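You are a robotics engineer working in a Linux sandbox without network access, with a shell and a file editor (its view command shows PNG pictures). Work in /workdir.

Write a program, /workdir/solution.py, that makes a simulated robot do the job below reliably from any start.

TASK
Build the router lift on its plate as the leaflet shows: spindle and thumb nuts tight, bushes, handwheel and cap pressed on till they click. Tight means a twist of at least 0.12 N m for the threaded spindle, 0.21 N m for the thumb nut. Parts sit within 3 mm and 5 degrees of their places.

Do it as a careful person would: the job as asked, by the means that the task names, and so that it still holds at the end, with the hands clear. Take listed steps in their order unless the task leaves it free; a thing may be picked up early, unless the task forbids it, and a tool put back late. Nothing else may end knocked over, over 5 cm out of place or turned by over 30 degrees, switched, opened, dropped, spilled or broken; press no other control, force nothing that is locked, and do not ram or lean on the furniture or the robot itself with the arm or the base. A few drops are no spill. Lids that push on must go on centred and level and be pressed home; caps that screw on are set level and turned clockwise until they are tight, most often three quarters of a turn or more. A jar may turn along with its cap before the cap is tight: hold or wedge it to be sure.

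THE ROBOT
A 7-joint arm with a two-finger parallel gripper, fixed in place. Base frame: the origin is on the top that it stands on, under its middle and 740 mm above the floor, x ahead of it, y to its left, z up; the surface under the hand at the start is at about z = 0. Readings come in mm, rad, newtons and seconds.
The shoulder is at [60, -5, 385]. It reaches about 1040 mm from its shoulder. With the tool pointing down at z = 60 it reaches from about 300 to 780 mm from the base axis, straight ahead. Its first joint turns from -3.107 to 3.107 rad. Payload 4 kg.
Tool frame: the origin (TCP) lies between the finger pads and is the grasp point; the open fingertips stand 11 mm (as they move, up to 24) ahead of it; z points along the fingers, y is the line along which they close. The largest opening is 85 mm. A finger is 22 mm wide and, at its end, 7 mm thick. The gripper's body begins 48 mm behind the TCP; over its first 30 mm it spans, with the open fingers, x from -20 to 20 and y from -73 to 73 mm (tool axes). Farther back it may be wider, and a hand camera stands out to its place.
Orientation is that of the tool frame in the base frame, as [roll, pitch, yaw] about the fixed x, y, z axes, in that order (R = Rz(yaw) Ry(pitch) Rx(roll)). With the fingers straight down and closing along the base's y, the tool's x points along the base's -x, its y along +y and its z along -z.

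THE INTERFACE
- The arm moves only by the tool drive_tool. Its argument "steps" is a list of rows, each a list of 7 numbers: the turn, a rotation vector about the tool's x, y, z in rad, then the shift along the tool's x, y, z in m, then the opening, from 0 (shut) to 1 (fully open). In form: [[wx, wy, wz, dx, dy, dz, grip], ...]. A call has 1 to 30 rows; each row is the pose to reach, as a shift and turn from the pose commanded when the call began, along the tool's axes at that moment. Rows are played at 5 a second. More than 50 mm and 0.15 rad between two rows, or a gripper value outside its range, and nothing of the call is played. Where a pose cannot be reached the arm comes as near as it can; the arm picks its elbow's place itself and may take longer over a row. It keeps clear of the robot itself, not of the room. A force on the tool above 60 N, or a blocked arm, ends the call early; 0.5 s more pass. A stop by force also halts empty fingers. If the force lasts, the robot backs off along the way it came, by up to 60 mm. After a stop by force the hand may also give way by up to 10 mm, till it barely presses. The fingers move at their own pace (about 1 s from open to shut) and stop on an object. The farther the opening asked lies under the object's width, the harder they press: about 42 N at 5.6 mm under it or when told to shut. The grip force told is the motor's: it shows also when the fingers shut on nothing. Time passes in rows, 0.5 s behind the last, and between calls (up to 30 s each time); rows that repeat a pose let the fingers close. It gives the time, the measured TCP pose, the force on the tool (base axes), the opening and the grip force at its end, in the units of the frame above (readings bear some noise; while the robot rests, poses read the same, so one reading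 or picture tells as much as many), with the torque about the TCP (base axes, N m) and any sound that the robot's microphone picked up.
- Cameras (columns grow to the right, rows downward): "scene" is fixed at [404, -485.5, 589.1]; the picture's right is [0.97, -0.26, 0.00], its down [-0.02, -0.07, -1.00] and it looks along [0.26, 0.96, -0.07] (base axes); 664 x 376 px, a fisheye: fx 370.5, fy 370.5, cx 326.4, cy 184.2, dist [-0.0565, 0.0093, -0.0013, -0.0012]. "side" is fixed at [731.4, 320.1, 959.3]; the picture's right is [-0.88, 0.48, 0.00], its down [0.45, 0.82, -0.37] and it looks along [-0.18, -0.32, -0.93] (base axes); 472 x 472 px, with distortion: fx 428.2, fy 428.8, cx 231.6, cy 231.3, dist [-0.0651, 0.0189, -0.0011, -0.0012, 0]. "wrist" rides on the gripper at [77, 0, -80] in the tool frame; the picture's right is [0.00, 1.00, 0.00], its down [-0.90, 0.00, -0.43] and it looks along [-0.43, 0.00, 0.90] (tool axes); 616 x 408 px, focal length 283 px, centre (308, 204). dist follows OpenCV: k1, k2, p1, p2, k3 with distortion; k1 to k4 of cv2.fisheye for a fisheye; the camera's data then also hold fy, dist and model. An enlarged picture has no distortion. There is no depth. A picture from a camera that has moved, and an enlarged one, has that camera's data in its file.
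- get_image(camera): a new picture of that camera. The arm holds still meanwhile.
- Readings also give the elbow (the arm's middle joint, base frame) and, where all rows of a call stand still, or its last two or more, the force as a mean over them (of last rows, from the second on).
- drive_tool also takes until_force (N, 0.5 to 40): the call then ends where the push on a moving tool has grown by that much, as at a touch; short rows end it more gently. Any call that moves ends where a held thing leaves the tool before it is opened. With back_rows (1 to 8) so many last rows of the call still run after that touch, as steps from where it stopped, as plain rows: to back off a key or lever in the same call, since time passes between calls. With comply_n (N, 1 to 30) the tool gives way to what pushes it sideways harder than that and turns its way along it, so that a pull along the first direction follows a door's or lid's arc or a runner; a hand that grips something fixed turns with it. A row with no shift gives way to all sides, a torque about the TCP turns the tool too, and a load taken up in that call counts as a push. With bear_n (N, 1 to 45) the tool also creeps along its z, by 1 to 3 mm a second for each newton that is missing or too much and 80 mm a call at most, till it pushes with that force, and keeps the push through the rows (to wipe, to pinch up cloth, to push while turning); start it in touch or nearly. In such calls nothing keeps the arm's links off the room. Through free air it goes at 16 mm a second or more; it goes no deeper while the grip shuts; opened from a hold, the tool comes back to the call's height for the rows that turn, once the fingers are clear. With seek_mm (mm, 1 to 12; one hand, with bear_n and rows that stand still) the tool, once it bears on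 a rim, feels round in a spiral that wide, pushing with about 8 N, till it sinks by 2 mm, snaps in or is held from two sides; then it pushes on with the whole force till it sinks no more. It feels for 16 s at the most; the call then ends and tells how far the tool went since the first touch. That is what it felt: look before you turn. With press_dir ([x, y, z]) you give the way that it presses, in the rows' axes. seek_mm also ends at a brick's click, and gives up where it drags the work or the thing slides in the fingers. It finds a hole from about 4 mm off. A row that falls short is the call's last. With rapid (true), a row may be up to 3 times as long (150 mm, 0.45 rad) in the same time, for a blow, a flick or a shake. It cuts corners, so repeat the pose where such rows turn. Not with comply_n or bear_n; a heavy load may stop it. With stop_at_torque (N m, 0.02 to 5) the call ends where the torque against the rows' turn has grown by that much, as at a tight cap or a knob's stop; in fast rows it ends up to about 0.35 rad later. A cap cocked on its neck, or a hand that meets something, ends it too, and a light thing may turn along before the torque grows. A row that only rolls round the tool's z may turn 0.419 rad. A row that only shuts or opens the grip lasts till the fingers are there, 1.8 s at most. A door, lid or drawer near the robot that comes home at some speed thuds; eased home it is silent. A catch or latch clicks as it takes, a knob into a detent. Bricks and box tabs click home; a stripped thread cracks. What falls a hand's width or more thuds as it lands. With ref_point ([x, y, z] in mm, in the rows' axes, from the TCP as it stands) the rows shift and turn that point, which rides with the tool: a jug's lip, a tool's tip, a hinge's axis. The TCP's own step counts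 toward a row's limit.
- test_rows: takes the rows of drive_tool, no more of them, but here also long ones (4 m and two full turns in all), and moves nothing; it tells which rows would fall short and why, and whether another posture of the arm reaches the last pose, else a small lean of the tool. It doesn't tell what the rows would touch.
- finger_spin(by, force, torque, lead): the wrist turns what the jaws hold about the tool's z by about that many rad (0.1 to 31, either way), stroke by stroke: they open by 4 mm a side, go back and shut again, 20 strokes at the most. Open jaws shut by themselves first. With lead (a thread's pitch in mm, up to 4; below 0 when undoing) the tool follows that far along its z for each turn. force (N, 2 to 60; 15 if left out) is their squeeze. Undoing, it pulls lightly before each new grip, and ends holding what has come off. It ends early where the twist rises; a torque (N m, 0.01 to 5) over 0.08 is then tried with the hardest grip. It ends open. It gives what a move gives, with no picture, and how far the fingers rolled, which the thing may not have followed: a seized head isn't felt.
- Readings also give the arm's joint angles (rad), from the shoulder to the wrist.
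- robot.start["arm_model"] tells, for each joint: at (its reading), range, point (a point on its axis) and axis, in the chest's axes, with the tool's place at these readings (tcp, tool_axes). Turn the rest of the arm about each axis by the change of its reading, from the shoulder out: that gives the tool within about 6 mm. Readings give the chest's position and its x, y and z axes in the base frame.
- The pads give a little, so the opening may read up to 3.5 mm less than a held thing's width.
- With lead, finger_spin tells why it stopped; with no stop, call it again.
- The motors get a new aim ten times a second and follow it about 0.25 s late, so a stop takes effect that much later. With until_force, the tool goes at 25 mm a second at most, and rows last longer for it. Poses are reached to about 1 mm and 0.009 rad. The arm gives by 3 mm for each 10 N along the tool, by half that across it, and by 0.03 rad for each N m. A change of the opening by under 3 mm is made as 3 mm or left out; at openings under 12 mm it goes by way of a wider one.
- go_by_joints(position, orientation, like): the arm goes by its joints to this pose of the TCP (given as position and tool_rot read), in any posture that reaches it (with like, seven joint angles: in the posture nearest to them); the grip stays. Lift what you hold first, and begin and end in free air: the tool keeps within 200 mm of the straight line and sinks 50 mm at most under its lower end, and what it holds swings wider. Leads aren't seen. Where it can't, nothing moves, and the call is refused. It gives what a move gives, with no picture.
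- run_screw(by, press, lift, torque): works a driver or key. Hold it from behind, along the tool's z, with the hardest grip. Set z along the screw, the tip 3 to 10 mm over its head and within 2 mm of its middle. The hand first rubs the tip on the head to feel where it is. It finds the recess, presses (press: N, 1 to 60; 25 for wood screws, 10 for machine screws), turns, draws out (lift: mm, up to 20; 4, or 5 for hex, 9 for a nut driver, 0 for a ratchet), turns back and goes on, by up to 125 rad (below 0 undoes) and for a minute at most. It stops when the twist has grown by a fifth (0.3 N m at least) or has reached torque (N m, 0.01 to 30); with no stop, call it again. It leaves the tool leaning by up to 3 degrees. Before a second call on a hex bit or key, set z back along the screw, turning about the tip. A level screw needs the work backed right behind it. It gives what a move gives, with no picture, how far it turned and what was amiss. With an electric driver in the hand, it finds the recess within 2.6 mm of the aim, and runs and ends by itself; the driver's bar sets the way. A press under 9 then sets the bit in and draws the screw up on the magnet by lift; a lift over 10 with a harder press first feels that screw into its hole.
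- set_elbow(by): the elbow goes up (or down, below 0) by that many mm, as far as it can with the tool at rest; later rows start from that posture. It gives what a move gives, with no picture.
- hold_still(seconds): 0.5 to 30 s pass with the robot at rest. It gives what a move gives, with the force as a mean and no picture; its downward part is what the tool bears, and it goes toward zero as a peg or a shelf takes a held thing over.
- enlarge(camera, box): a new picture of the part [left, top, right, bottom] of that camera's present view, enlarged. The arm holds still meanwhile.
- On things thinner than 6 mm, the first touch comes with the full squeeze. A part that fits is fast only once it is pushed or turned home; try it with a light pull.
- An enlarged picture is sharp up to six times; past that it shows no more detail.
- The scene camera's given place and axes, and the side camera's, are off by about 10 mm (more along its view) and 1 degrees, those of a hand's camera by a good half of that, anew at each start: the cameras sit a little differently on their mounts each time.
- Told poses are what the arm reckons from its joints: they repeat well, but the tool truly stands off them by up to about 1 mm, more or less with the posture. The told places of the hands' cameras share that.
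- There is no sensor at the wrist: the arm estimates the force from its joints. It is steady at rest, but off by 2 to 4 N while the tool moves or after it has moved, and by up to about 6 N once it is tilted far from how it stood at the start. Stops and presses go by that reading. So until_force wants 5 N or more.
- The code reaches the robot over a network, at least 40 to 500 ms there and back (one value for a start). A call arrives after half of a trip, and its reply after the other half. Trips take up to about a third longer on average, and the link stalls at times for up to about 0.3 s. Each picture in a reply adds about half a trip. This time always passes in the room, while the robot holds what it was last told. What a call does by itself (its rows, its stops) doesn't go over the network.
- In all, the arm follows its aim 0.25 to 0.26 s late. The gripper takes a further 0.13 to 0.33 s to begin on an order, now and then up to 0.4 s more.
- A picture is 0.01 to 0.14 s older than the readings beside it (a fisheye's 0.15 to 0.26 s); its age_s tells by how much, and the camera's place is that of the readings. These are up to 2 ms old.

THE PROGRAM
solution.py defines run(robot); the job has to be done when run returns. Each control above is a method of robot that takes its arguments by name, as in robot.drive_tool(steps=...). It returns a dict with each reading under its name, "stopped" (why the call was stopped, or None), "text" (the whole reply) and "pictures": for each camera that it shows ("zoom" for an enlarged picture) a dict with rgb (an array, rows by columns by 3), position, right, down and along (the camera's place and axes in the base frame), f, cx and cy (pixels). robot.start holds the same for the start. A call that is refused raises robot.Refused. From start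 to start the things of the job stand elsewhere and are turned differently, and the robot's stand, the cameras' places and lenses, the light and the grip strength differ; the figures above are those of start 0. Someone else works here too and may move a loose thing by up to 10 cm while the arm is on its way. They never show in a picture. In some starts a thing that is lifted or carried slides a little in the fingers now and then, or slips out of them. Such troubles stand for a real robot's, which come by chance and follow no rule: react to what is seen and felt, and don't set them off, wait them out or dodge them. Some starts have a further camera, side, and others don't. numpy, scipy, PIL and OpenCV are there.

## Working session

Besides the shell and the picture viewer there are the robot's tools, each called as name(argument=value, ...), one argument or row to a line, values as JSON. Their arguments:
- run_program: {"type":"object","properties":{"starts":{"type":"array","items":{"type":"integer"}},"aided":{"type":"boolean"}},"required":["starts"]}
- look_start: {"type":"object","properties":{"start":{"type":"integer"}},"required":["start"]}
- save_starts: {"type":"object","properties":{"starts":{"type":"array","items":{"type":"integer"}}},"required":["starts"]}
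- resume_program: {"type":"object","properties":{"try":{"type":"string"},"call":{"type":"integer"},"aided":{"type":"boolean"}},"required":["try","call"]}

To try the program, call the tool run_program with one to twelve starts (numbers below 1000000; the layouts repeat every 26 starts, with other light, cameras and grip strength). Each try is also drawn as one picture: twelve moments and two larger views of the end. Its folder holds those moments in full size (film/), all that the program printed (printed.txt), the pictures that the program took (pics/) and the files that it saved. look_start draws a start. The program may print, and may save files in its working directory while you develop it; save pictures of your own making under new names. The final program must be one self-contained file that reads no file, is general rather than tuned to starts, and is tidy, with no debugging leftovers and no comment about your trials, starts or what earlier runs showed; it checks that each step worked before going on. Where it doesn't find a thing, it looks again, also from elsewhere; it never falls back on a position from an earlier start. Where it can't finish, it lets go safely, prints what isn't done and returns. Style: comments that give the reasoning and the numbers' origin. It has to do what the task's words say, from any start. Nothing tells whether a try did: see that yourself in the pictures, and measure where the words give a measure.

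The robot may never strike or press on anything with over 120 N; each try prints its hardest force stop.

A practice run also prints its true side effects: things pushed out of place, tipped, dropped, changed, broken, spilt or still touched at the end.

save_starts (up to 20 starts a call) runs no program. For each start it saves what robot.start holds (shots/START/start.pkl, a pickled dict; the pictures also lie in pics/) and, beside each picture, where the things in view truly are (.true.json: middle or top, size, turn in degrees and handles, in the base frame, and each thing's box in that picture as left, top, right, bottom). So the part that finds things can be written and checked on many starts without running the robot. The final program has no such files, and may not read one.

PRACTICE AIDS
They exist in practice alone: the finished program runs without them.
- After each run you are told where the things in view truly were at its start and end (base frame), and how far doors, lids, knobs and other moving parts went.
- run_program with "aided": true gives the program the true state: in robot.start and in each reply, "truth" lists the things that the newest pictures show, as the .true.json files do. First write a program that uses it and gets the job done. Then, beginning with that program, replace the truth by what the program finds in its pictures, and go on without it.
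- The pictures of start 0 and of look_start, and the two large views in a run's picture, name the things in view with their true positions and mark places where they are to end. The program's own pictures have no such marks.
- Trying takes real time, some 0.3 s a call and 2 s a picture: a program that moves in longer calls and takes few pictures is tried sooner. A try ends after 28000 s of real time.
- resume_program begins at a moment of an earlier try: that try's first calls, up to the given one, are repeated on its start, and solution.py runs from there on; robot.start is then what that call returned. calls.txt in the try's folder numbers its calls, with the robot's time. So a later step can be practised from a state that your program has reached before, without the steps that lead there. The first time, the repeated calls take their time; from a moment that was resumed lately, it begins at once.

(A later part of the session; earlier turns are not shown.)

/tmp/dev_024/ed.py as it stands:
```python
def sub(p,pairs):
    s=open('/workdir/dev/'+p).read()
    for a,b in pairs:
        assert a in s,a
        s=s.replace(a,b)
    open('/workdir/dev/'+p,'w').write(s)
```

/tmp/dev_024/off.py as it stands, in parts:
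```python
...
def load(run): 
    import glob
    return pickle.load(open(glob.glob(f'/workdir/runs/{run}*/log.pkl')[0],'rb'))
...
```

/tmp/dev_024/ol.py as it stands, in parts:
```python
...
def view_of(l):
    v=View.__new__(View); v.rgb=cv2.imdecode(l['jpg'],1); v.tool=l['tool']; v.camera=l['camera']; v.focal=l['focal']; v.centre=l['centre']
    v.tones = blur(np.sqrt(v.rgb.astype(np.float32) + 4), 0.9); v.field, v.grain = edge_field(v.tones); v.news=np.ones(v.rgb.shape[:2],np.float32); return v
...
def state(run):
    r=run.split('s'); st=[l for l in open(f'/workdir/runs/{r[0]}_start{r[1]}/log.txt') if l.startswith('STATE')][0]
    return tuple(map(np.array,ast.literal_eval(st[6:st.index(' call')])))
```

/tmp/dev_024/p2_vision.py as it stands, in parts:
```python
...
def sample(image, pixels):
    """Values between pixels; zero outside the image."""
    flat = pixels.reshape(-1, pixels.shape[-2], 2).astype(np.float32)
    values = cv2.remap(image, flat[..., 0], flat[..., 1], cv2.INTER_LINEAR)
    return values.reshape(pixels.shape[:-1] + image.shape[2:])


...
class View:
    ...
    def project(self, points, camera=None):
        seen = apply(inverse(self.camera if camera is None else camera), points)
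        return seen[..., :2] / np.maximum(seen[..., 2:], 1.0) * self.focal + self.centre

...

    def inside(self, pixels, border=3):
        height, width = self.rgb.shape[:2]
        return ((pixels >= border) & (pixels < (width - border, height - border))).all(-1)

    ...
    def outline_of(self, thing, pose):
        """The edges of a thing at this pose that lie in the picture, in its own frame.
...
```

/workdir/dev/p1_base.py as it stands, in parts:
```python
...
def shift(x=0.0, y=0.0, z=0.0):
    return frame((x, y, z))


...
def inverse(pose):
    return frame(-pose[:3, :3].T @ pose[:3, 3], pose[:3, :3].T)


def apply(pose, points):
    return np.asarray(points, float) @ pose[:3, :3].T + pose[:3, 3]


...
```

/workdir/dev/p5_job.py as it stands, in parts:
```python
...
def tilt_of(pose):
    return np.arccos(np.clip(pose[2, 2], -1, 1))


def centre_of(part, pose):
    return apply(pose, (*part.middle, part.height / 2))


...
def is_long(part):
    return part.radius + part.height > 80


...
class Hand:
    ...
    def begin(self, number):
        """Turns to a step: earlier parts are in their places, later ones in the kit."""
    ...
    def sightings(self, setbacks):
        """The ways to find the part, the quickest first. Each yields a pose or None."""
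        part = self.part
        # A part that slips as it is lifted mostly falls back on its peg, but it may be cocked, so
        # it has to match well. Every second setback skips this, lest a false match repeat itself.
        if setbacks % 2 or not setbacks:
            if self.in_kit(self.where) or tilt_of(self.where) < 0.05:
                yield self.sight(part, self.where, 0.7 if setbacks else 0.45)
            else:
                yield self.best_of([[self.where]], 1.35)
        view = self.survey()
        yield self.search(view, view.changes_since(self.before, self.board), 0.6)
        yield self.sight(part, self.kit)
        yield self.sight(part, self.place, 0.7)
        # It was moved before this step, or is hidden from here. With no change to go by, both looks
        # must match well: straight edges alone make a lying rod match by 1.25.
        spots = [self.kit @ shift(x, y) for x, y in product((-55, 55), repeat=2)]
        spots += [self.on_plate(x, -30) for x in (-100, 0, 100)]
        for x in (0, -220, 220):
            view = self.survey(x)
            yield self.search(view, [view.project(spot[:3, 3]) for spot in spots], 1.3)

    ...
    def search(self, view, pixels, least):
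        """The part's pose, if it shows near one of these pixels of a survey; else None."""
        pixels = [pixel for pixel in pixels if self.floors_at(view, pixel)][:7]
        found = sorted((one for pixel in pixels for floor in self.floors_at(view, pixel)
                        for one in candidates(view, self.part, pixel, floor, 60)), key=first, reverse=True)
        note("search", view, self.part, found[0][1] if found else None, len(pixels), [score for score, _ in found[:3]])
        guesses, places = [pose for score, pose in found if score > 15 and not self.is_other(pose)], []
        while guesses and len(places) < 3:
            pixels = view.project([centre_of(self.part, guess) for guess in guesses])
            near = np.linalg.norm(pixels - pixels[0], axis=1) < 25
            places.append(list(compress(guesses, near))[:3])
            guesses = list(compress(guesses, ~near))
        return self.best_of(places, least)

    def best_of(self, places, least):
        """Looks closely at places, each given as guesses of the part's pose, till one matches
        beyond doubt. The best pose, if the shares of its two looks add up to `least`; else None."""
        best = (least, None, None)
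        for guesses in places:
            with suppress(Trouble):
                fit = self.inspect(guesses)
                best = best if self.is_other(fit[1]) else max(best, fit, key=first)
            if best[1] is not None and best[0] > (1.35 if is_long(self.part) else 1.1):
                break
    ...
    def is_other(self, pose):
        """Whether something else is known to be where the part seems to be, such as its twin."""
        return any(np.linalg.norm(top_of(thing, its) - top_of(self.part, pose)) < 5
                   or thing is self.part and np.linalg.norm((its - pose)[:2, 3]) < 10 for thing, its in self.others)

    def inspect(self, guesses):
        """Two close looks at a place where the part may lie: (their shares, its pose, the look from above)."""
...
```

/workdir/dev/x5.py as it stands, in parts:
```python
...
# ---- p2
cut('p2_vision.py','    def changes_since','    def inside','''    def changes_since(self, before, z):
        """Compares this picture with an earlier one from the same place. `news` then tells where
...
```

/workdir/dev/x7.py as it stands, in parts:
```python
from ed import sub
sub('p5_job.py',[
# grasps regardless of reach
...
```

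```bash
cd /workdir/dev; cat > x8.py <<'EOF'
from ed import sub
sub('p2_vision.py',[
('''    def inside(self, pixels, border=3):''','''    def novelty(self, thing, pose):
        """How much of a thing's outline lies where the picture has changed."""
        pixels = self.project(apply(pose, self.outline_of(thing, pose).points))
        return float(sample(self.news, pixels).mean()) if len(pixels) else 0.0

    def inside(self, pixels, border=3):'''),
])
sub('p5_job.py',[
('''        return self.best_of(places, least)

    def best_of(self, places, least):
        """Looks closely at places, each given as guesses of the part's pose, till one matches
        beyond doubt. The best pose, if the shares of its two looks add up to `least`; else None."""
        best = (least, None, None)
        for guesses in places:
            with suppress(Trouble):
                fit = self.inspect(guesses)
                best = best if self.is_other(fit[1]) else max(best, fit, key=first)
''','''        return self.best_of(places, least, view)

    def best_of(self, places, least, survey=None):
        """Looks closely at places, each given as guesses of the part's pose, till one matches
        beyond doubt. The best pose, if the shares of its two looks add up to `least`; else None.
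        A match counts for less where the survey shows no change."""
        best = (least, None, None)
        for guesses in places:
            with suppress(Trouble):
                shares, pose, view = self.inspect(guesses)
                shares *= min(survey.novelty(self.part, pose) / 0.85, 1) ** 2 if survey else 1
                best = best if self.is_other(pose) else max(best, (shares, pose, view), key=first)
'''),
('''for spot in spots], 1.3)''','''for spot in spots], 1.3 if is_long(part) else 1.15)'''),
])
EOF
python3 x8.py; sed -i 's/^            cov=sample.*$/            cov=cur.novelty(part,p)/' d5.py; python3 d5.py | awk '{print $1,$(NF-7),$(NF-6),$0}' | awk '{printf "%s ", $0; print ""}' | cut -d' ' -f4- | awk -F'cov' '{split($2,a," "); if (a[1]<0.93) print}' | grep "guide\|threaded\|bush\|scale" | tr -s ' ' | cut -c1-38 | paste - - - ; cat > d6.py <<'EOF'
exec(open('ol.py').read())
import re,time
def note(*a): pass
class Arm2:
    clicked=False
    def look(s,*a): return s.views.pop(0)
class H(Builder):
    def survey(self,x=0): return None
    def go_above(self,*a): pass
    def go_beside(self,*a): pass
def leaflet_in(v,plate): return plate@shift(0,105,-20)
for r,k,i in (('024s27',17,279),('024s27',17,296),('024s27',17,324),('024s27',6,97),('024s32',7,121),('024s27',18,378),('024s30',7,106),('024s34',7,128),('024s35',6,100),('024s34',8,171)):
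    L=load(r); plate,_=state(r); a=Arm2(); b=H(a,plate); b.begin(k); a.views=[view_of(L[i-1]),view_of(L[i])]; t=time.time()
    sh,p,_=b.inspect([L[i]['pose']]); print(r,i,b.part.name,'was',np.round(L[i]['values'][0],2),L[i]['values'][1].round(),round(L[i]['values'][2],2),'now',round(sh,2),apply(inverse(plate),centre_of(b.part,p)).round(),round(tilt_of(p),2),round(time.time()-t))
EOF
python3 d6.py
```

```text
26:175 bush sh 0.43 cov 0.25 [ 55. -58	26:181 bush sh 0.46 cov 0.51 [ -7. -57	26:183 bush sh 1.15 cov 0.25 [-60. 0. 
26:221 threaded sh 0.50 cov 0.12 [244.	26:223 threaded sh 0.37 cov 0.02 [ -10	26:225 threaded sh 0.34 cov 0.05 [ 14.
31:32 guide ro sh 0.47 cov 0.90 [188. 	31:34 guide ro sh 0.86 cov 0.28 [209. 	31:43 guide ro sh 0.45 cov 0.67 [194. 
31:58 guide ro sh 0.78 cov 0.00 [ -30.	31:69 guide ro sh 0.62 cov 0.12 [184. 	31:80 guide ro sh 0.56 cov 0.22 [182. 
31:143 guide ro sh 0.78 cov 0.01 [ -39	34:148 threaded sh 0.67 cov 0.83 [123.	34:150 threaded sh 0.79 cov 0.87 [123.
34:152 threaded sh 0.53 cov 0.32 [259.	34:160 threaded sh 0.51 cov 0.75 [97. 	34:228 threaded sh 0.42 cov 0.12 [ 2. 
34:230 threaded sh 0.48 cov 0.10 [258.	35:90 bush sh 0.46 cov 0.26 [-54. 7. 1	35:92 bush sh 0.52 cov 0.24 [ 53. 1. 1
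35:94 bush sh 0.33 cov 0.36 [ -1. 9. 1	35:98 bush sh 0.77 cov 0.03 [-185. -17	35:100 bush sh 1.51 cov 0.11 [-186. -2
36:41 guide ro sh 0.91 cov 0.31 [222. 	36:43 guide ro sh 0.93 cov 0.77 [243. 	36:45 guide ro sh 0.82 cov 0.50 [262. 
36:50 guide ro sh 0.16 cov 0.37 [-322.	36:54 guide ro sh 0.55 cov 0.10 [-289.	36:230 scale ri sh 1.46 cov 0.23 [ 153
024s27 279 thumb nut was 1.31 [149.  54.   2.] 0.01 now 1.26 [150.  53.   2.] 0.01 1
024s27 296 thumb nut was 1.46 [105.   1. 134.] 0.01 now 1.44 [105.   0. 134.] 0.02 1
024s27 324 thumb nut was 1.24 [   8. -215.    2.] 0.01 now 1.27 [   8. -216.    2.] 0.01 1
024s27 97 bush was 1.65 [-231. -121.   15.] 3.14 now 1.65 [-231. -121.   15.] 3.14 1
024s32 121 bush was 1.85 [-224. -130.   14.] 0.0 now 1.83 [-224. -130.   14.] 0.0 1
024s27 378 handwheel was 1.39 [ 156. -101.   19.] 0.87 now 1.41 [ 156. -102.   19.] 0.87 2
024s30 106 bush was 1.56 [-331. -161.   11.] 1.44 now 1.54 [-331. -161.   11.] 1.44 1
024s34 128 bush was 1.21 [-315. -175.   20.] 0.62 now 1.22 [-315. -175.   20.] 0.63 1
024s35 100 bush was 1.51 [-186. -204.   14.] 0.01 now 1.52 [-186. -204.   14.] 0.0 1
024s34 171 threaded spindle was 0.67 [  -1. -212.    1.] 1.55 now 0.6 [  -0. -213.    3.] 1.58 4
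```

```bash
cd /workdir/dev && ls && wc -l p*.py && cat d6.py && cat mk.sh mk11.sh pl2.txt
```

```text
c0.py
c1.py
c2.py
c3.py
c4.py
c5.py
c6.py
c7.py
c8.py
d1.py
d2.py
d3.py
d4.py
d5.py
d6.py
dbg.py
ds.py
e1.py
e2.py
e3.py
ed.py
g1.py
g10.py
g11.py
g2.py
g3.py
g4.py
g5.py
g6.py
g7.py
g8.py
g9.py
h1.py
lg.sh
lib0.py
m0.npy
mk.sh
mk11.sh
mont.py
off.py
ol.py
old1
p1_base.py
p2_vision.py
p3_plate.py
p4_parts.py
p5_job.old
p5_job.py
p6_run.py
par.sh
pl1.txt
pl2.txt
r1.py
s1.py
s2.py
s3.py
show.py
t1.py
t10.py
t11.py
t11b.py
t12.py
t2.py
t3.py
t4.py
t5.py
t6.py
t7.py
t8.py
t9.py
x1.py
x2.py
x3.py
x4.py
x5.py
x6.py
x7.py
x8.py
  267 p1_base.py
  311 p2_vision.py
   77 p3_plate.py
  118 p4_parts.py
  856 p5_job.py
   16 p6_run.py
 1645 total
exec(open('ol.py').read())
import re,time
def note(*a): pass
class Arm2:
    clicked=False
    def look(s,*a): return s.views.pop(0)
class H(Builder):
    def survey(self,x=0): return None
    def go_above(self,*a): pass
    def go_beside(self,*a): pass
def leaflet_in(v,plate): return plate@shift(0,105,-20)
for r,k,i in (('024s27',17,279),('024s27',17,296),('024s27',17,324),('024s27',6,97),('024s32',7,121),('024s27',18,378),('024s30',7,106),('024s34',7,128),('024s35',6,100),('024s34',8,171)):
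    L=load(r); plate,_=state(r); a=Arm2(); b=H(a,plate); b.begin(k); a.views=[view_of(L[i-1]),view_of(L[i])]; t=time.time()
    sh,p,_=b.inspect([L[i]['pose']]); print(r,i,b.part.name,'was',np.round(L[i]['values'][0],2),L[i]['values'][1].round(),round(L[i]['values'][2],2),'now',round(sh,2),apply(inverse(plate),centre_of(b.part,p)).round(),round(tilt_of(p),2),round(time.time()-t))
#!/bin/bash
cd /workdir/dev; cat p[0-9]_*.py dbg.py $1 > ../solution.py; python3 -m py_compile ../solution.py; date
#!/bin/bash
cd /workdir/dev; python3 - "$1" <<'PY'
import sys
s=open('t11.py').read().replace("exec(open('/workdir/dev/plan.py').read()) if False else None\n","").replace('__PLANS__',open(sys.argv[1]).read())
open('t11b.py','w').write(s)
PY
./mk.sh t11b.py
{26:dict(carry=(0,3,12,16,19),lift=(6,18)),
 27:dict(carry=(4,6,13,17,18),lift=(0,15)),
 28:dict(),
 29:dict(),
 30:dict(carry=(7,14,15),lift=(1,3,9,16)),
 31:dict(carry=(1,12,16),lift=(8,13,19),moved=(4,)),
 32:dict(carry=(9,15,19),lift=(4,5,11),moved=(12,)),
 34:dict(carry=(8,13,18),lift=(7,17),moved=(0,16)),
 35:dict(carry=(5,11,17),lift=(12,),moved=(6,19)),
 36:dict(carry=(2,10,14),lift=(18,),moved=(15,))}
```

```bash
cd /workdir/dev && cat p1_base.py p2_vision.py
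```

```text
"""Builds the router lift on its plate, step by step as the leaflet shows."""
import re
from collections import namedtuple
from contextlib import suppress
from functools import cache
from itertools import compress, islice, product
from operator import itemgetter

import cv2
import numpy as np
from scipy.optimize import least_squares
from scipy.spatial.transform import Rotation

first = itemgetter(0)
UP = np.array([0.0, 0.0, 1.0])

# ---------------------------------------------------------------- poses (4 x 4, mm and rad)


def frame(position=(0, 0, 0), turn=(0, 0, 0)):
    """A pose from a position and a rotation vector or matrix."""
    pose = np.eye(4)
    turn = np.asarray(turn, float)
    pose[:3, :3] = turn if turn.ndim == 2 else Rotation.from_rotvec(turn).as_matrix()
    pose[:3, 3] = position
    return pose


def shift(x=0.0, y=0.0, z=0.0):
    return frame((x, y, z))


def spin(angle):
    return frame(turn=(0, 0, angle))


def inverse(pose):
    return frame(-pose[:3, :3].T @ pose[:3, 3], pose[:3, :3].T)


def apply(pose, points):
    return np.asarray(points, float) @ pose[:3, :3].T + pose[:3, 3]


def turn_of(pose):
    return Rotation.from_matrix(pose[:3, :3]).as_rotvec()


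def heading(pose):
    """The direction of a pose's x axis, seen from above."""
    return np.arctan2(pose[1, 0], pose[0, 0])


def slant(pose):
    """The angle between a pose's z axis and the vertical."""
    return np.arccos(min(1.0, abs(pose[2, 2])))


def level(angle):
    """The level unit vector with this heading."""
    return np.array([np.cos(angle), np.sin(angle), 0.0])


def wrap(angle):
    return (angle + np.pi) % (2 * np.pi) - np.pi


def between(start, end, share):
    """The pose that lies this share of the straight way from one pose to another."""
    step = inverse(start) @ end
    return start @ frame(step[:3, 3] * share, turn_of(step) * share)


def tool_down(position, yaw, lean=0.0):
    """Fingers down and the camera towards `yaw`; they lean about their closing line,
    the tips going towards the camera's side for lean > 0."""
    return shift(*position) @ spin(yaw) @ frame(turn=(np.pi, 0, 0)) @ frame(turn=(0, lean, 0))


def lean_of(tool):
    return np.arcsin(tool[2, 0])


def at_height(pose, z):
    return shift(z=z - pose[2, 3]) @ pose


# ---------------------------------------------------------------- the arm

FULL_OPENING = 85.0
# The hand camera in the tool frame, as told: columns right, down, along; pitched by 25.5 degrees.
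TOLD_MOUNT = frame((77, 0, -79.5)) @ frame(turn=(0, np.radians(-25.5), 0)) @ spin(np.pi / 2)
SHOULDER = np.array([60.0, 0.0, 385.0])
# From the arm's model: the wrist lies 310 mm behind the TCP. Upper arm and forearm hold it 262 to
# 715 mm from the shoulder while the elbow stays 0.1 rad and more off its limits.
WRIST, UPPER_ARM, FOREARM, NEAREST, FARTHEST = 310.0, 421.0, 314.0, 262.0, 715.0
# At this height of the TCP the hand is well above the leaflet, and the camera sees the whole board.
HIGH = 430.0


class Trouble(Exception):
    """A step did not work out."""


def fingertip(opening):
    """How far the tips stand ahead of the TCP. They swing on 57 mm links: 11 mm ahead when
    open, 24 mm when shut."""
    return np.sqrt(57.15 ** 2 - (opening / 2 - 5.5) ** 2) - 32.6


def stretch(pose):
    return np.linalg.norm(apply(pose, (0, 0, -WRIST)) - SHOULDER)


def outward(point):
    return np.arctan2(point[1] - SHOULDER[1], point[0] - SHOULDER[0])


def plain_joints(pose):
    """The joint angles for a tool's pose in the plain posture: elbow up, straight over the line
    from shoulder to wrist. There the arm sweeps least of the room."""
    wrist, length = apply(pose, (0, 0, -WRIST)), np.clip(stretch(pose), NEAREST, FARTHEST)
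    bend = np.arccos((length ** 2 - UPPER_ARM ** 2 - FOREARM ** 2) / (2 * UPPER_ARM * FOREARM))
    pitch = np.arccos((wrist - SHOULDER)[2] / stretch(pose)) - np.arcsin(np.sin(bend) * FOREARM / length)
    rest = inverse(spin(outward(wrist)) @ frame(turn=(0, pitch + bend, 0))) @ pose @ spin(np.pi)
    twist = wrap(2 * np.arctan2(rest[1, 2], rest[0, 2])) / 2
    nod = np.arctan2(rest[:3, 2] @ level(twist), rest[2, 2])
    roll = heading(inverse(spin(twist) @ frame(turn=(0, nod, 0))) @ rest)
    return np.array([outward(wrist), pitch, 0, bend, -twist, nod, -roll])


def reachable(pose):
    """Whether the plain posture gets there, 0.1 rad off the ends of the last two joints (2.04, 3.05)."""
    return NEAREST <= stretch(pose) <= FARTHEST and (abs(plain_joints(pose)[5:]) < (1.94, 2.95)).all()


def within_reach(pose):
    """The pose, raised or drawn towards the shoulder as far as need be."""
    while stretch(pose) < NEAREST:
        pose = shift(z=3) @ pose
    while stretch(pose) > FARTHEST:
        pose = shift(*-3 * level(outward(pose[:, 3]))) @ pose
    return pose


def overhead(pose):
    """High above a pose, with the fingers straight down."""
    return within_reach(tool_down((*pose[:2, 3], HIGH), heading(pose)))


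class Arm:
    """Moves the tool through absolute poses. drive_tool counts from the pose last commanded,
    which is not told, so that pose is tracked as `aim`."""

    def __init__(self, robot):
        self.robot = robot
        self.opening, self.mount = FULL_OPENING, TOLD_MOUNT
        self.clicked = self.dropped = False
        self.whole_picture = robot.get_image(camera="wrist")["pictures"]["wrist"]
        self.take(robot.start)
        self.aim = self.pose

    def take(self, reply):
        self.reply = reply
        self.pose = frame(reply["position"], Rotation.from_euler("xyz", reply["tool_rot"]).as_matrix())
        self.width, self.joints = reply["grip_width"], reply["joint angles"]
        self.clicked |= bool(re.search("heard:.*(snap|click)", reply["text"]))
        self.dropped |= "left the tool" in reply["text"]
        return reply

    def call(self, name, **arguments):
        """Any control that moves the arm by itself; the aim is then where the tool stands."""
        try:
            reply = self.take(getattr(self.robot, name)(**arguments))
        except self.robot.Refused as refusal:
            raise Trouble(f"{name} was refused: {refusal}") from None
        self.aim = self.pose
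        return reply

    def play(self, poses, **options):
        """Plays poses as rows, 30 to a call. Tells whether a touch that was asked for ended them."""
        grip = float(np.clip(self.opening / FULL_OPENING, 0, 1))
        for begin in range(0, len(poses), 30):
            path = [self.aim] + poses[begin:begin + 30]
            steps = [inverse(self.aim) @ pose for pose in path[1:]]
            rows = [[*turn_of(step).tolist(), *(step[:3, 3] / 1000).tolist(), grip] for step in steps]
            reply = self.call("drive_tool", steps=rows, **options)
            stopped = reply["stopped"] or ("out of reach" if "out of reach" in reply["text"] else None)
            if not stopped:
                self.aim = self.pose if "bear_n" in options else path[-1]
            elif "until_force" in options and "force" in stopped:
                # After a touch the commanded pose lies on the rows' line, as far along as the tool got.
                passed = [between(a, b, share) for a, b in zip(path, path[1:]) for share in np.linspace(0, 1, 21)]
                self.aim = min(passed, key=lambda pose: np.linalg.norm(pose[:3, 3] - self.pose[:3, 3]))
                return True
            else:
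                raise Trouble(f"the arm stopped: {stopped}")
        return False

    def rows(self, goals, step):
        """Poses along straight lines through the goals, at most `step` mm and 0.12 rad apart.
        The last is repeated, so that the arm comes to rest."""
        poses, last = [], self.aim
        for goal in goals:
            way = inverse(last) @ goal
            count = int(np.ceil(max(np.linalg.norm(way[:3, 3]) / step, np.linalg.norm(turn_of(way)) / 0.12, 1)))
            poses += [between(last, goal, (k + 1) / count) for k in range(count)]
            last = goal
        return poses + [last]

    def move(self, *goals, step=40.0):
        """A move through free air."""
        self.play(self.rows(goals, step))
        # Readings scatter by 0.3 mm: a difference of that size corrects the tracked aim only by half.
        small = np.linalg.norm(self.aim[:3, 3] - self.pose[:3, 3]) < 1
        self.aim = between(self.aim, self.pose, 0.5 if small else 1)

    def feel(self, goal, step, force=7.0):
        """A move that ends at a touch. Tells whether there was one."""
        return self.play(self.rows([goal], step), until_force=force)

    def bear(self, goal):
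        """A level move on which the tool bears straight down with 10 N."""
        self.play(self.rows([self.aim, goal], 8), bear_n=10, press_dir=(-self.aim[2, :3]).tolist())

    def seek(self):
        """Bears down on a rim and feels round for the hole."""
        still = [0.0] * 6 + [self.opening / FULL_OPENING]
        self.call("drive_tool", steps=[still] * 2, bear_n=10, seek_mm=4, press_dir=(-self.aim[2, :3]).tolist())

    def set_opening(self, opening):
        self.opening = min(opening, FULL_OPENING)
        self.play([self.aim] * 2)

    def go_plainly(self, goal):
        """Goes by the joints to the plain posture. The way is not straight, so this is for high up."""
        reply = self.call("go_by_joints", position=goal[:3, 3].tolist(), like=plain_joints(goal).tolist(),
                          orientation=Rotation.from_matrix(goal[:3, :3]).as_euler("xyz").tolist())
        if reply["stopped"]:
            raise Trouble(f"the arm stopped: {reply['stopped']}")

    def survey(self):
        """All that the hand camera sees, twice enlarged and put together from four pictures."""
        height, width = (size // 2 for size in self.whole_picture["rgb"].shape[:2])
        tiles = [self.robot.enlarge(camera="wrist", box=[x, y, x + width, y + height])["pictures"]["zoom"]
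                 for y in (0, height) for x in (0, width)]
        upper, lower = (stitched(left["rgb"], right["rgb"], 1) for left, right in (tiles[:2], tiles[2:]))
        return View({**tiles[0], "rgb": stitched(upper, lower, 0)}, self.mount)

    def look(self, points=None, margin=8.0):
        """A picture from the hand camera, enlarged round these points (base frame) if given."""
        if points is None:
            picture = self.robot.get_image(camera="wrist")["pictures"]["wrist"]
        else:
            whole = self.whole_picture
            height, width = whole["rgb"].shape[:2]
            seen = apply(inverse(self.pose @ self.mount), points)
            depth = np.maximum(seen[:, 2:], 20)
            pixels = seen[:, :2] / depth * whole["f"] + (whole["cx"], whole["cy"])
            low = (pixels - margin * whole["f"] / depth).min(0)
            high = (pixels + margin * whole["f"] / depth).max(0)
            # Past six times an enlargement shows nothing new.
            size = np.array([width, height]) * np.clip(max((high - low) / (width, height)), 1 / 6, 0.99)
            corner = np.clip((low + high - size) / 2, 0, (width, height) - size)
            box = [int(v) for v in (*corner, *(corner + size))]
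            picture = self.robot.enlarge(camera="wrist", box=box)["pictures"]["zoom"]
        return View(picture, self.mount)


# ---------------------------------------------------------------- seeing: edges against outlines

# An outline with fewer points in the picture than this fits anywhere.
FEWEST_POINTS = 20


class Outline:
    """Points on a thing's sharp edges, with the edges' directions."""

    def __init__(self, points, tangents):
        self.points, self.tangents = np.asarray(points, float), np.asarray(tangents, float)

    def moved(self, pose):
        return Outline(apply(pose, self.points), self.tangents @ pose[:3, :3].T)

    def only(self, keep):
        return Outline(self.points[keep], self.tangents[keep])

    def seen_from(self, eye):
        return self


def circle(radius, z, x=0.0, y=0.0):
    count = int(np.clip(4 * radius, 32, 80))
    angle = (np.arange(count) + 0.5) * 2 * np.pi / count
    cos, sin, flat = np.cos(angle), np.sin(angle), np.zeros(count)
    return Outline(np.c_[x + radius * cos, y + radius * sin, z + flat], np.c_[-sin, cos, flat])


def line(start, end, spacing):
    start, end = np.array(start, float), np.array(end, float)
    length = np.linalg.norm(end - start)
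    count = max(2, int(length / spacing))
    share = (np.arange(count)[:, None] + 0.5) / count
    return Outline(start + share * (end - start), np.tile((end - start) / length, (count, 1)))


def polygon(corners, z, spacing=4.0):
    return join(line((*corners[k - 1], z), (*corners[k], z), spacing) for k in range(len(corners)))


def rectangle(x0, x1, y0, y1, z):
    return polygon([(x0, y0), (x1, y0), (x1, y1), (x0, y1)], z)


def join(outlines):
    outlines = list(outlines)
    return Outline(np.vstack([one.points for one in outlines]), np.vstack([one.tangents for one in outlines]))


def blur(image, sigma):
    return cv2.GaussianBlur(image, (0, 0), sigma)


def sample(image, pixels):
    """Values between pixels; zero outside the image."""
    flat = pixels.reshape(-1, pixels.shape[-2], 2).astype(np.float32)
    values = cv2.remap(image, flat[..., 0], flat[..., 1], cv2.INTER_LINEAR)
    return values.reshape(pixels.shape[:-1] + image.shape[2:])


def peaks(image, count, apart):
    """The highest values of an image, so many pixels apart, as (value, (column, row))."""
    image = image.copy()
    for _ in range(count):
        _, value, _, pixel = cv2.minMaxLoc(image)
        cv2.circle(image, pixel, apart, -1e9, -1)
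        yield value, pixel


def stitched(one, other, axis):
    """Two pictures side by side, the second's exposure matched to the first's along the seam."""
    gain = np.median((one.take(-1, axis) + 1.0) / (other.take(0, axis) + 1.0), axis=0)
    return np.concatenate([one, (other * gain).clip(0, 255).astype(np.uint8)], axis)


def edge_field(tones):
    """Each pixel's edge as (cos, sin) of twice its direction, scaled by the contrast round about.
    So faint and strong edges count alike, and it doesn't matter which side is the brighter: on
    bare metal that changes with every view. Also returns the gradient that grain alone makes."""
    gx, gy = (cv2.Sobel(tones, cv2.CV_32F, dx, 1 - dx, scale=0.125) for dx in (1, 0))
    xx, yy, xy = (gx * gx).sum(2), (gy * gy).sum(2), (gx * gy).sum(2)
    energy = xx + yy
    grain = max(float(np.sqrt(np.median(np.append(energy[energy > 0], 0)))), 0.015)
    field = np.dstack([xx - yy, 2 * xy]) / (blur(energy, 2.5) + (3 * grain) ** 2)[..., None]
    return field.astype(np.float32), grain


def doubled(normals):
    return np.c_[normals[:, 0] ** 2 - normals[:, 1] ** 2, 2 * normals[:, 0] * normals[:, 1]]


class View:
    """One picture of the hand camera, with the tool's pose at that moment."""

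    def __init__(self, picture, mount):
        self.rgb = picture["rgb"]
        axes = np.array([picture["right"], picture["down"], picture["along"]], float).T
        # The picture tells its pose more finely than the joint readings do.
        self.tool = frame(picture["position"], Rotation.from_matrix(axes).as_matrix()) @ inverse(TOLD_MOUNT)
        self.camera = self.tool @ mount
        self.focal = picture["f"]
        self.centre = np.array([picture["cx"], picture["cy"]]) - 0.5
        # The root evens out the grain of dark and bright places.
        self.tones = blur(np.sqrt(self.rgb.astype(np.float32) + 4), 0.9)
        self.field, self.grain = edge_field(self.tones)
        self.news = np.ones(self.rgb.shape[:2], np.float32)

    def project(self, points, camera=None):
        seen = apply(inverse(self.camera if camera is None else camera), points)
        return seen[..., :2] / np.maximum(seen[..., 2:], 1.0) * self.focal + self.centre

    def on_plane(self, pixels, z):
        """The points of a level plane that show at these pixels."""
        slopes = (np.asarray(pixels) - self.centre) / self.focal
        rays = slopes @ self.camera[:3, :2].T + self.camera[:3, 2]
        return self.camera[:3, 3] + rays * (z - self.camera[2, 3]) / rays[..., 2:]

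    def changes_since(self, before, z):
        """Compares this picture with an earlier one from the same place. `news` then tells where
        edges have come or gone; returns pixels amid those places, the plainest first."""
        height, width = self.rgb.shape[:2]
        pixels = np.dstack(np.meshgrid(np.arange(width), np.arange(height)))
        # Details only, as the exposure varies. The hand is back within 2 mm of its place: the
        # room is matched by way of the plane, and the fingers, which go along, as they are.
        now, then = (view.tones - blur(view.tones, 4) for view in (self, before))
        excess, slack = np.inf, np.ones((3, 3), np.uint8)
        for old in (sample(then, before.project(self.on_plane(pixels, z))), then):
            beyond = np.maximum(now - cv2.dilate(old, slack), cv2.erode(old, slack) - now).clip(0)
            excess = np.minimum(excess, blur(np.linalg.norm(beyond, axis=2), 2))
        # In units of 0.25 tones, which grain and faint shadows stay under.
        excess = (excess - 3 * np.median(excess)) / 0.25
        self.news = cv2.dilate(excess.clip(0, 1), np.ones((7, 7), np.uint8))
        amount = blur((excess - 1).clip(0, 4), 10)
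        return [pixel for score, pixel in peaks(amount, 40, 50) if score > 0.2]

    def novelty(self, thing, pose):
        """How much of a thing's outline lies where the picture has changed."""
        pixels = self.project(apply(pose, self.outline_of(thing, pose).points))
        return float(sample(self.news, pixels).mean()) if len(pixels) else 0.0

    def inside(self, pixels, border=3):
        height, width = self.rgb.shape[:2]
        return ((pixels >= border) & (pixels < (width - border, height - border))).all(-1)

    def pixels_per_mm(self, points):
        return self.focal / max(float(np.median(apply(inverse(self.camera), points)[..., 2])), 20.0)

    def outline_of(self, thing, pose):
        """The edges of a thing at this pose that lie in the picture, in its own frame.
        Edges that run towards the camera have no direction there and are left out."""
        eye = apply(inverse(pose), self.camera[:3, 3])
        outline = thing.seen_from(eye)
        rays = outline.points - eye
        across = abs((rays * outline.tangents).sum(1)) < 0.96 * np.linalg.norm(rays, axis=1)
        return outline.only(across & self.inside(self.project(apply(pose, outline.points))))

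    def trace(self, outline):
        """Where an outline (base frame) shows, and its unit normals there."""
        pixels = self.project(outline.points)
        along = self.project(outline.points + 0.1 * outline.tangents) - pixels
        along /= np.linalg.norm(along, axis=1, keepdims=True) + 1e-12
        return pixels, np.c_[along[:, 1], -along[:, 0]]

    def edges_near(self, outline, reach):
        """For each point the clearest edge within `reach` mm that runs its way:
        (where, normal, whether there is one)."""
        pixels, normals = self.trace(outline)
        span = max(reach * self.pixels_per_mm(outline.points), 1.5)
        offsets = np.arange(-np.ceil(span) - 1, np.ceil(span) + 1.1, 0.5)
        probes = pixels[:, None] + normals[:, None] * offsets[:, None]
        slope = np.linalg.norm(np.gradient(sample(self.tones, probes), 0.5, axis=1), axis=2)
        aligned = (sample(self.field, probes) * doubled(normals)[:, None]).sum(2)
        left, middle, right = slope[:, :-2], slope[:, 1:-1], slope[:, 2:]
        peak = (middle >= left) & (middle > right) & (middle > 2.5 * self.grain) & (aligned[:, 1:-1] > 0.2)
        worth = np.sqrt(middle) * peak * np.exp(-(offsets[1:-1] / span) ** 2) * (abs(offsets[1:-1]) <= span)
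        rows, best = np.arange(len(pixels)), worth.argmax(1)
        a, b, c = left[rows, best], middle[rows, best], right[rows, best]
        offset = offsets[1:-1][best] + 0.25 * np.clip((a - c) / (a - 2 * b + c - 1e-9), -1, 1)
        found = (worth[rows, best] > 0) & self.inside(pixels, span + 3)
        return pixels + normals * offset[:, None], normals, found

    def share(self, thing, pose):
        """How much of a thing's outline lies on edges, to a quarter of a mm or a pixel."""
        outline = self.outline_of(thing, pose).moved(pose)
        if len(outline.points) < FEWEST_POINTS:
            return 0.0
        near = max(0.25 * self.pixels_per_mm(outline.points), 0.8)
        edges, _, found = self.edges_near(outline, 0.3)
        return float(np.mean(found & (np.linalg.norm(edges - self.project(outline.points), axis=1) < near)))

    def from_above(self, centre, half, grid):
        """The edge field of a square of the level plane through `centre`, as a map."""
        steps = np.arange(-half, half + 1) * grid
        x, y = np.meshgrid(centre[0] + steps, centre[1] + steps)
        pixels = self.project(np.dstack([x, y, np.full(x.shape, centre[2])]))
        fine = self.pixels_per_mm([centre]) * grid
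        tones = sample(blur(self.tones, 0.4 * fine) if fine > 1.5 else self.tones, pixels)
        valid = cv2.erode(self.inside(pixels).astype(np.uint8), np.ones((5, 5), np.uint8))
        field = blur(edge_field(tones)[0] * (valid * sample(self.news, pixels))[..., None], 0.8)
        return field / np.maximum(np.linalg.norm(field, axis=2, keepdims=True), 1)


def nudged(pose, change, axes=None):
    """A pose shifted along, and turned about, the axes of a frame (its own, if none is given)."""
    axes = pose if axes is None else axes
    return axes @ frame(change[:3], change[3:]) @ inverse(axes) @ pose


def softened(misses, knee):
    """Misses for least squares: beyond the knee they grow only slowly, so wrong edges weigh little."""
    return np.sign(misses) * np.sqrt(np.log1p((misses / knee) ** 2)) * knee


def minimise(costs, values, rounds=15):
    """Least squares in steps from the given values, which are in units of their expected errors."""
    return values + least_squares(lambda step: costs(values + step), np.zeros(len(values)), max_nfev=rounds).x


def scan(view, thing, attitudes, centre, span, grid, count):
    """The best places for a thing within `span` of a centre, as (score, pose). Each attitude is
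    a pose of the thing about that centre; its outline, cast from the camera onto the level plane
    through the centre, is slid over the picture's map of that plane."""
    eye, stencils = view.camera[:3, 3], []
    for attitude in attitudes:
        pose = shift(*centre) @ attitude
        outline = thing.seen_from(apply(inverse(pose), eye)).moved(pose)
        here, ahead = (eye[:2] + (points - eye)[:, :2] * (centre[2] - eye[2]) / (points - eye)[:, 2:]
                       for points in (outline.points, outline.points + outline.tangents))
        # An edge weighs as much as it is long on the map.
        weights = -doubled(ahead - here) / (np.linalg.norm(ahead - here, axis=1, keepdims=True) + 1e-6)
        stencils.append((np.round((here - centre[:2]) / grid).astype(int), weights))
    margin, half = max(int(abs(cells).max()) for cells, _ in stencils), int(span / grid)
    field = view.from_above(centre, half + margin, grid)
    best = np.full((2 * half + 1,) * 2, -np.inf, np.float32)
    which = np.zeros(best.shape, int)
    for index, (cells, weights) in enumerate(stencils):
        stencil = np.zeros((2 * margin + 1, 2 * margin + 1, 2), np.float32)
        np.add.at(stencil, (cells[:, 1] + margin, cells[:, 0] + margin), weights)
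        # Edges that fall together count once. A cell counts for the pose by what it shows above
        # the 0.3 that clutter gives, so that neither large nor small outlines are favoured.
        stencil /= np.maximum(np.linalg.norm(stencil, axis=2, keepdims=True), 1)
        score = cv2.matchTemplate(field, stencil, cv2.TM_CCORR) - 0.3 * np.linalg.norm(stencil, axis=2).sum()
        which[score > best] = index
        best = np.maximum(best, score)
    return [(score, shift((column - half) * grid, (row - half) * grid) @ shift(*centre) @ attitudes[which[row, column]])
            for score, (column, row) in peaks(best, count, 3)]


def sweep(view, thing, pose, spans, pitch, axes=None):
    """Tries a thing's outline on a grid of nudges of its pose, up to `spans` (3 shifts, 3 turns),
    so fine that its points move by `pitch` mm from one to the next. Returns the best pose."""
    outline = view.outline_of(thing, pose)
    if len(outline.points) < FEWEST_POINTS:
        return pose
    pixels, normals = view.trace(outline.moved(pose))
    scale = view.pixels_per_mm(apply(pose, outline.points))
    motions, grids = [], []
    for axis in np.flatnonzero(spans):
        change = np.eye(6)[axis] * spans[axis]
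        motion = (view.project(apply(nudged(pose, change, axes), outline.points))
                  - view.project(apply(nudged(pose, -change, axes), outline.points))) / 2
        steps = int(np.ceil(np.linalg.norm(motion, axis=1).max() / scale / pitch))
        motions.append(motion / spans[axis])
        grids.append(np.linspace(-spans[axis], spans[axis], 2 * steps + 1))
    changes = np.stack(np.meshgrid(*grids), -1).reshape(-1, len(grids))
    field = blur(view.field, max(0.6 * pitch * scale, 0.5))
    wanted, motions = doubled(normals), np.array(motions)
    scores = np.concatenate([
        (sample(field, pixels + np.tensordot(changes[k:k + 4000], motions, 1)) * wanted).sum((1, 2))
        for k in range(0, len(changes), 4000)])
    best = np.zeros(6)
    best[np.flatnonzero(spans)] = changes[scores.argmax()]
    return nudged(pose, best, axes)


def refine(views, thing, pose, doubts, reaches=(0.6, 0.4, 0.3), prior=None, axes=None):
    """Fits a thing's pose to the edges near its outline, within shrinking reaches (mm). `doubts`
    tells how far each of the six nudges may be expected to go from the prior pose (0: not at all)."""
    doubts = np.asarray(doubts, float)
    free = np.flatnonzero(doubts)
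    prior = pose if prior is None else prior
    axes = prior if axes is None else axes

    def posed(values):
        change = np.zeros(6)
        change[free] = values * doubts[free]
        return nudged(prior, change, axes)

    away = inverse(axes) @ pose @ inverse(prior) @ axes
    values = np.r_[away[:3, 3], turn_of(away)][free] / doubts[free]
    for reach in reaches:
        pose, sights = posed(values), []
        for view in views:
            outline = view.outline_of(thing, pose)
            if len(outline.points) >= FEWEST_POINTS:
                edges, normals, found = view.edges_near(outline.moved(pose), reach)
                scale = view.pixels_per_mm(apply(pose, outline.points))
                sights.append((view, outline.points[found], edges[found], normals[found] / scale))

        def costs(trial):
            # A point that misses by 0.3 mm costs as much as a nudge by one doubt.
            moved = posed(trial)
            misses = [((view.project(apply(moved, points)) - edges) * normals).sum(1)
                      for view, points, edges, normals in sights]
            return np.concatenate([softened(miss, reach / 3) / 0.3 for miss in misses] + [trial])

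        values = minimise(costs, values)
    return posed(values)
```

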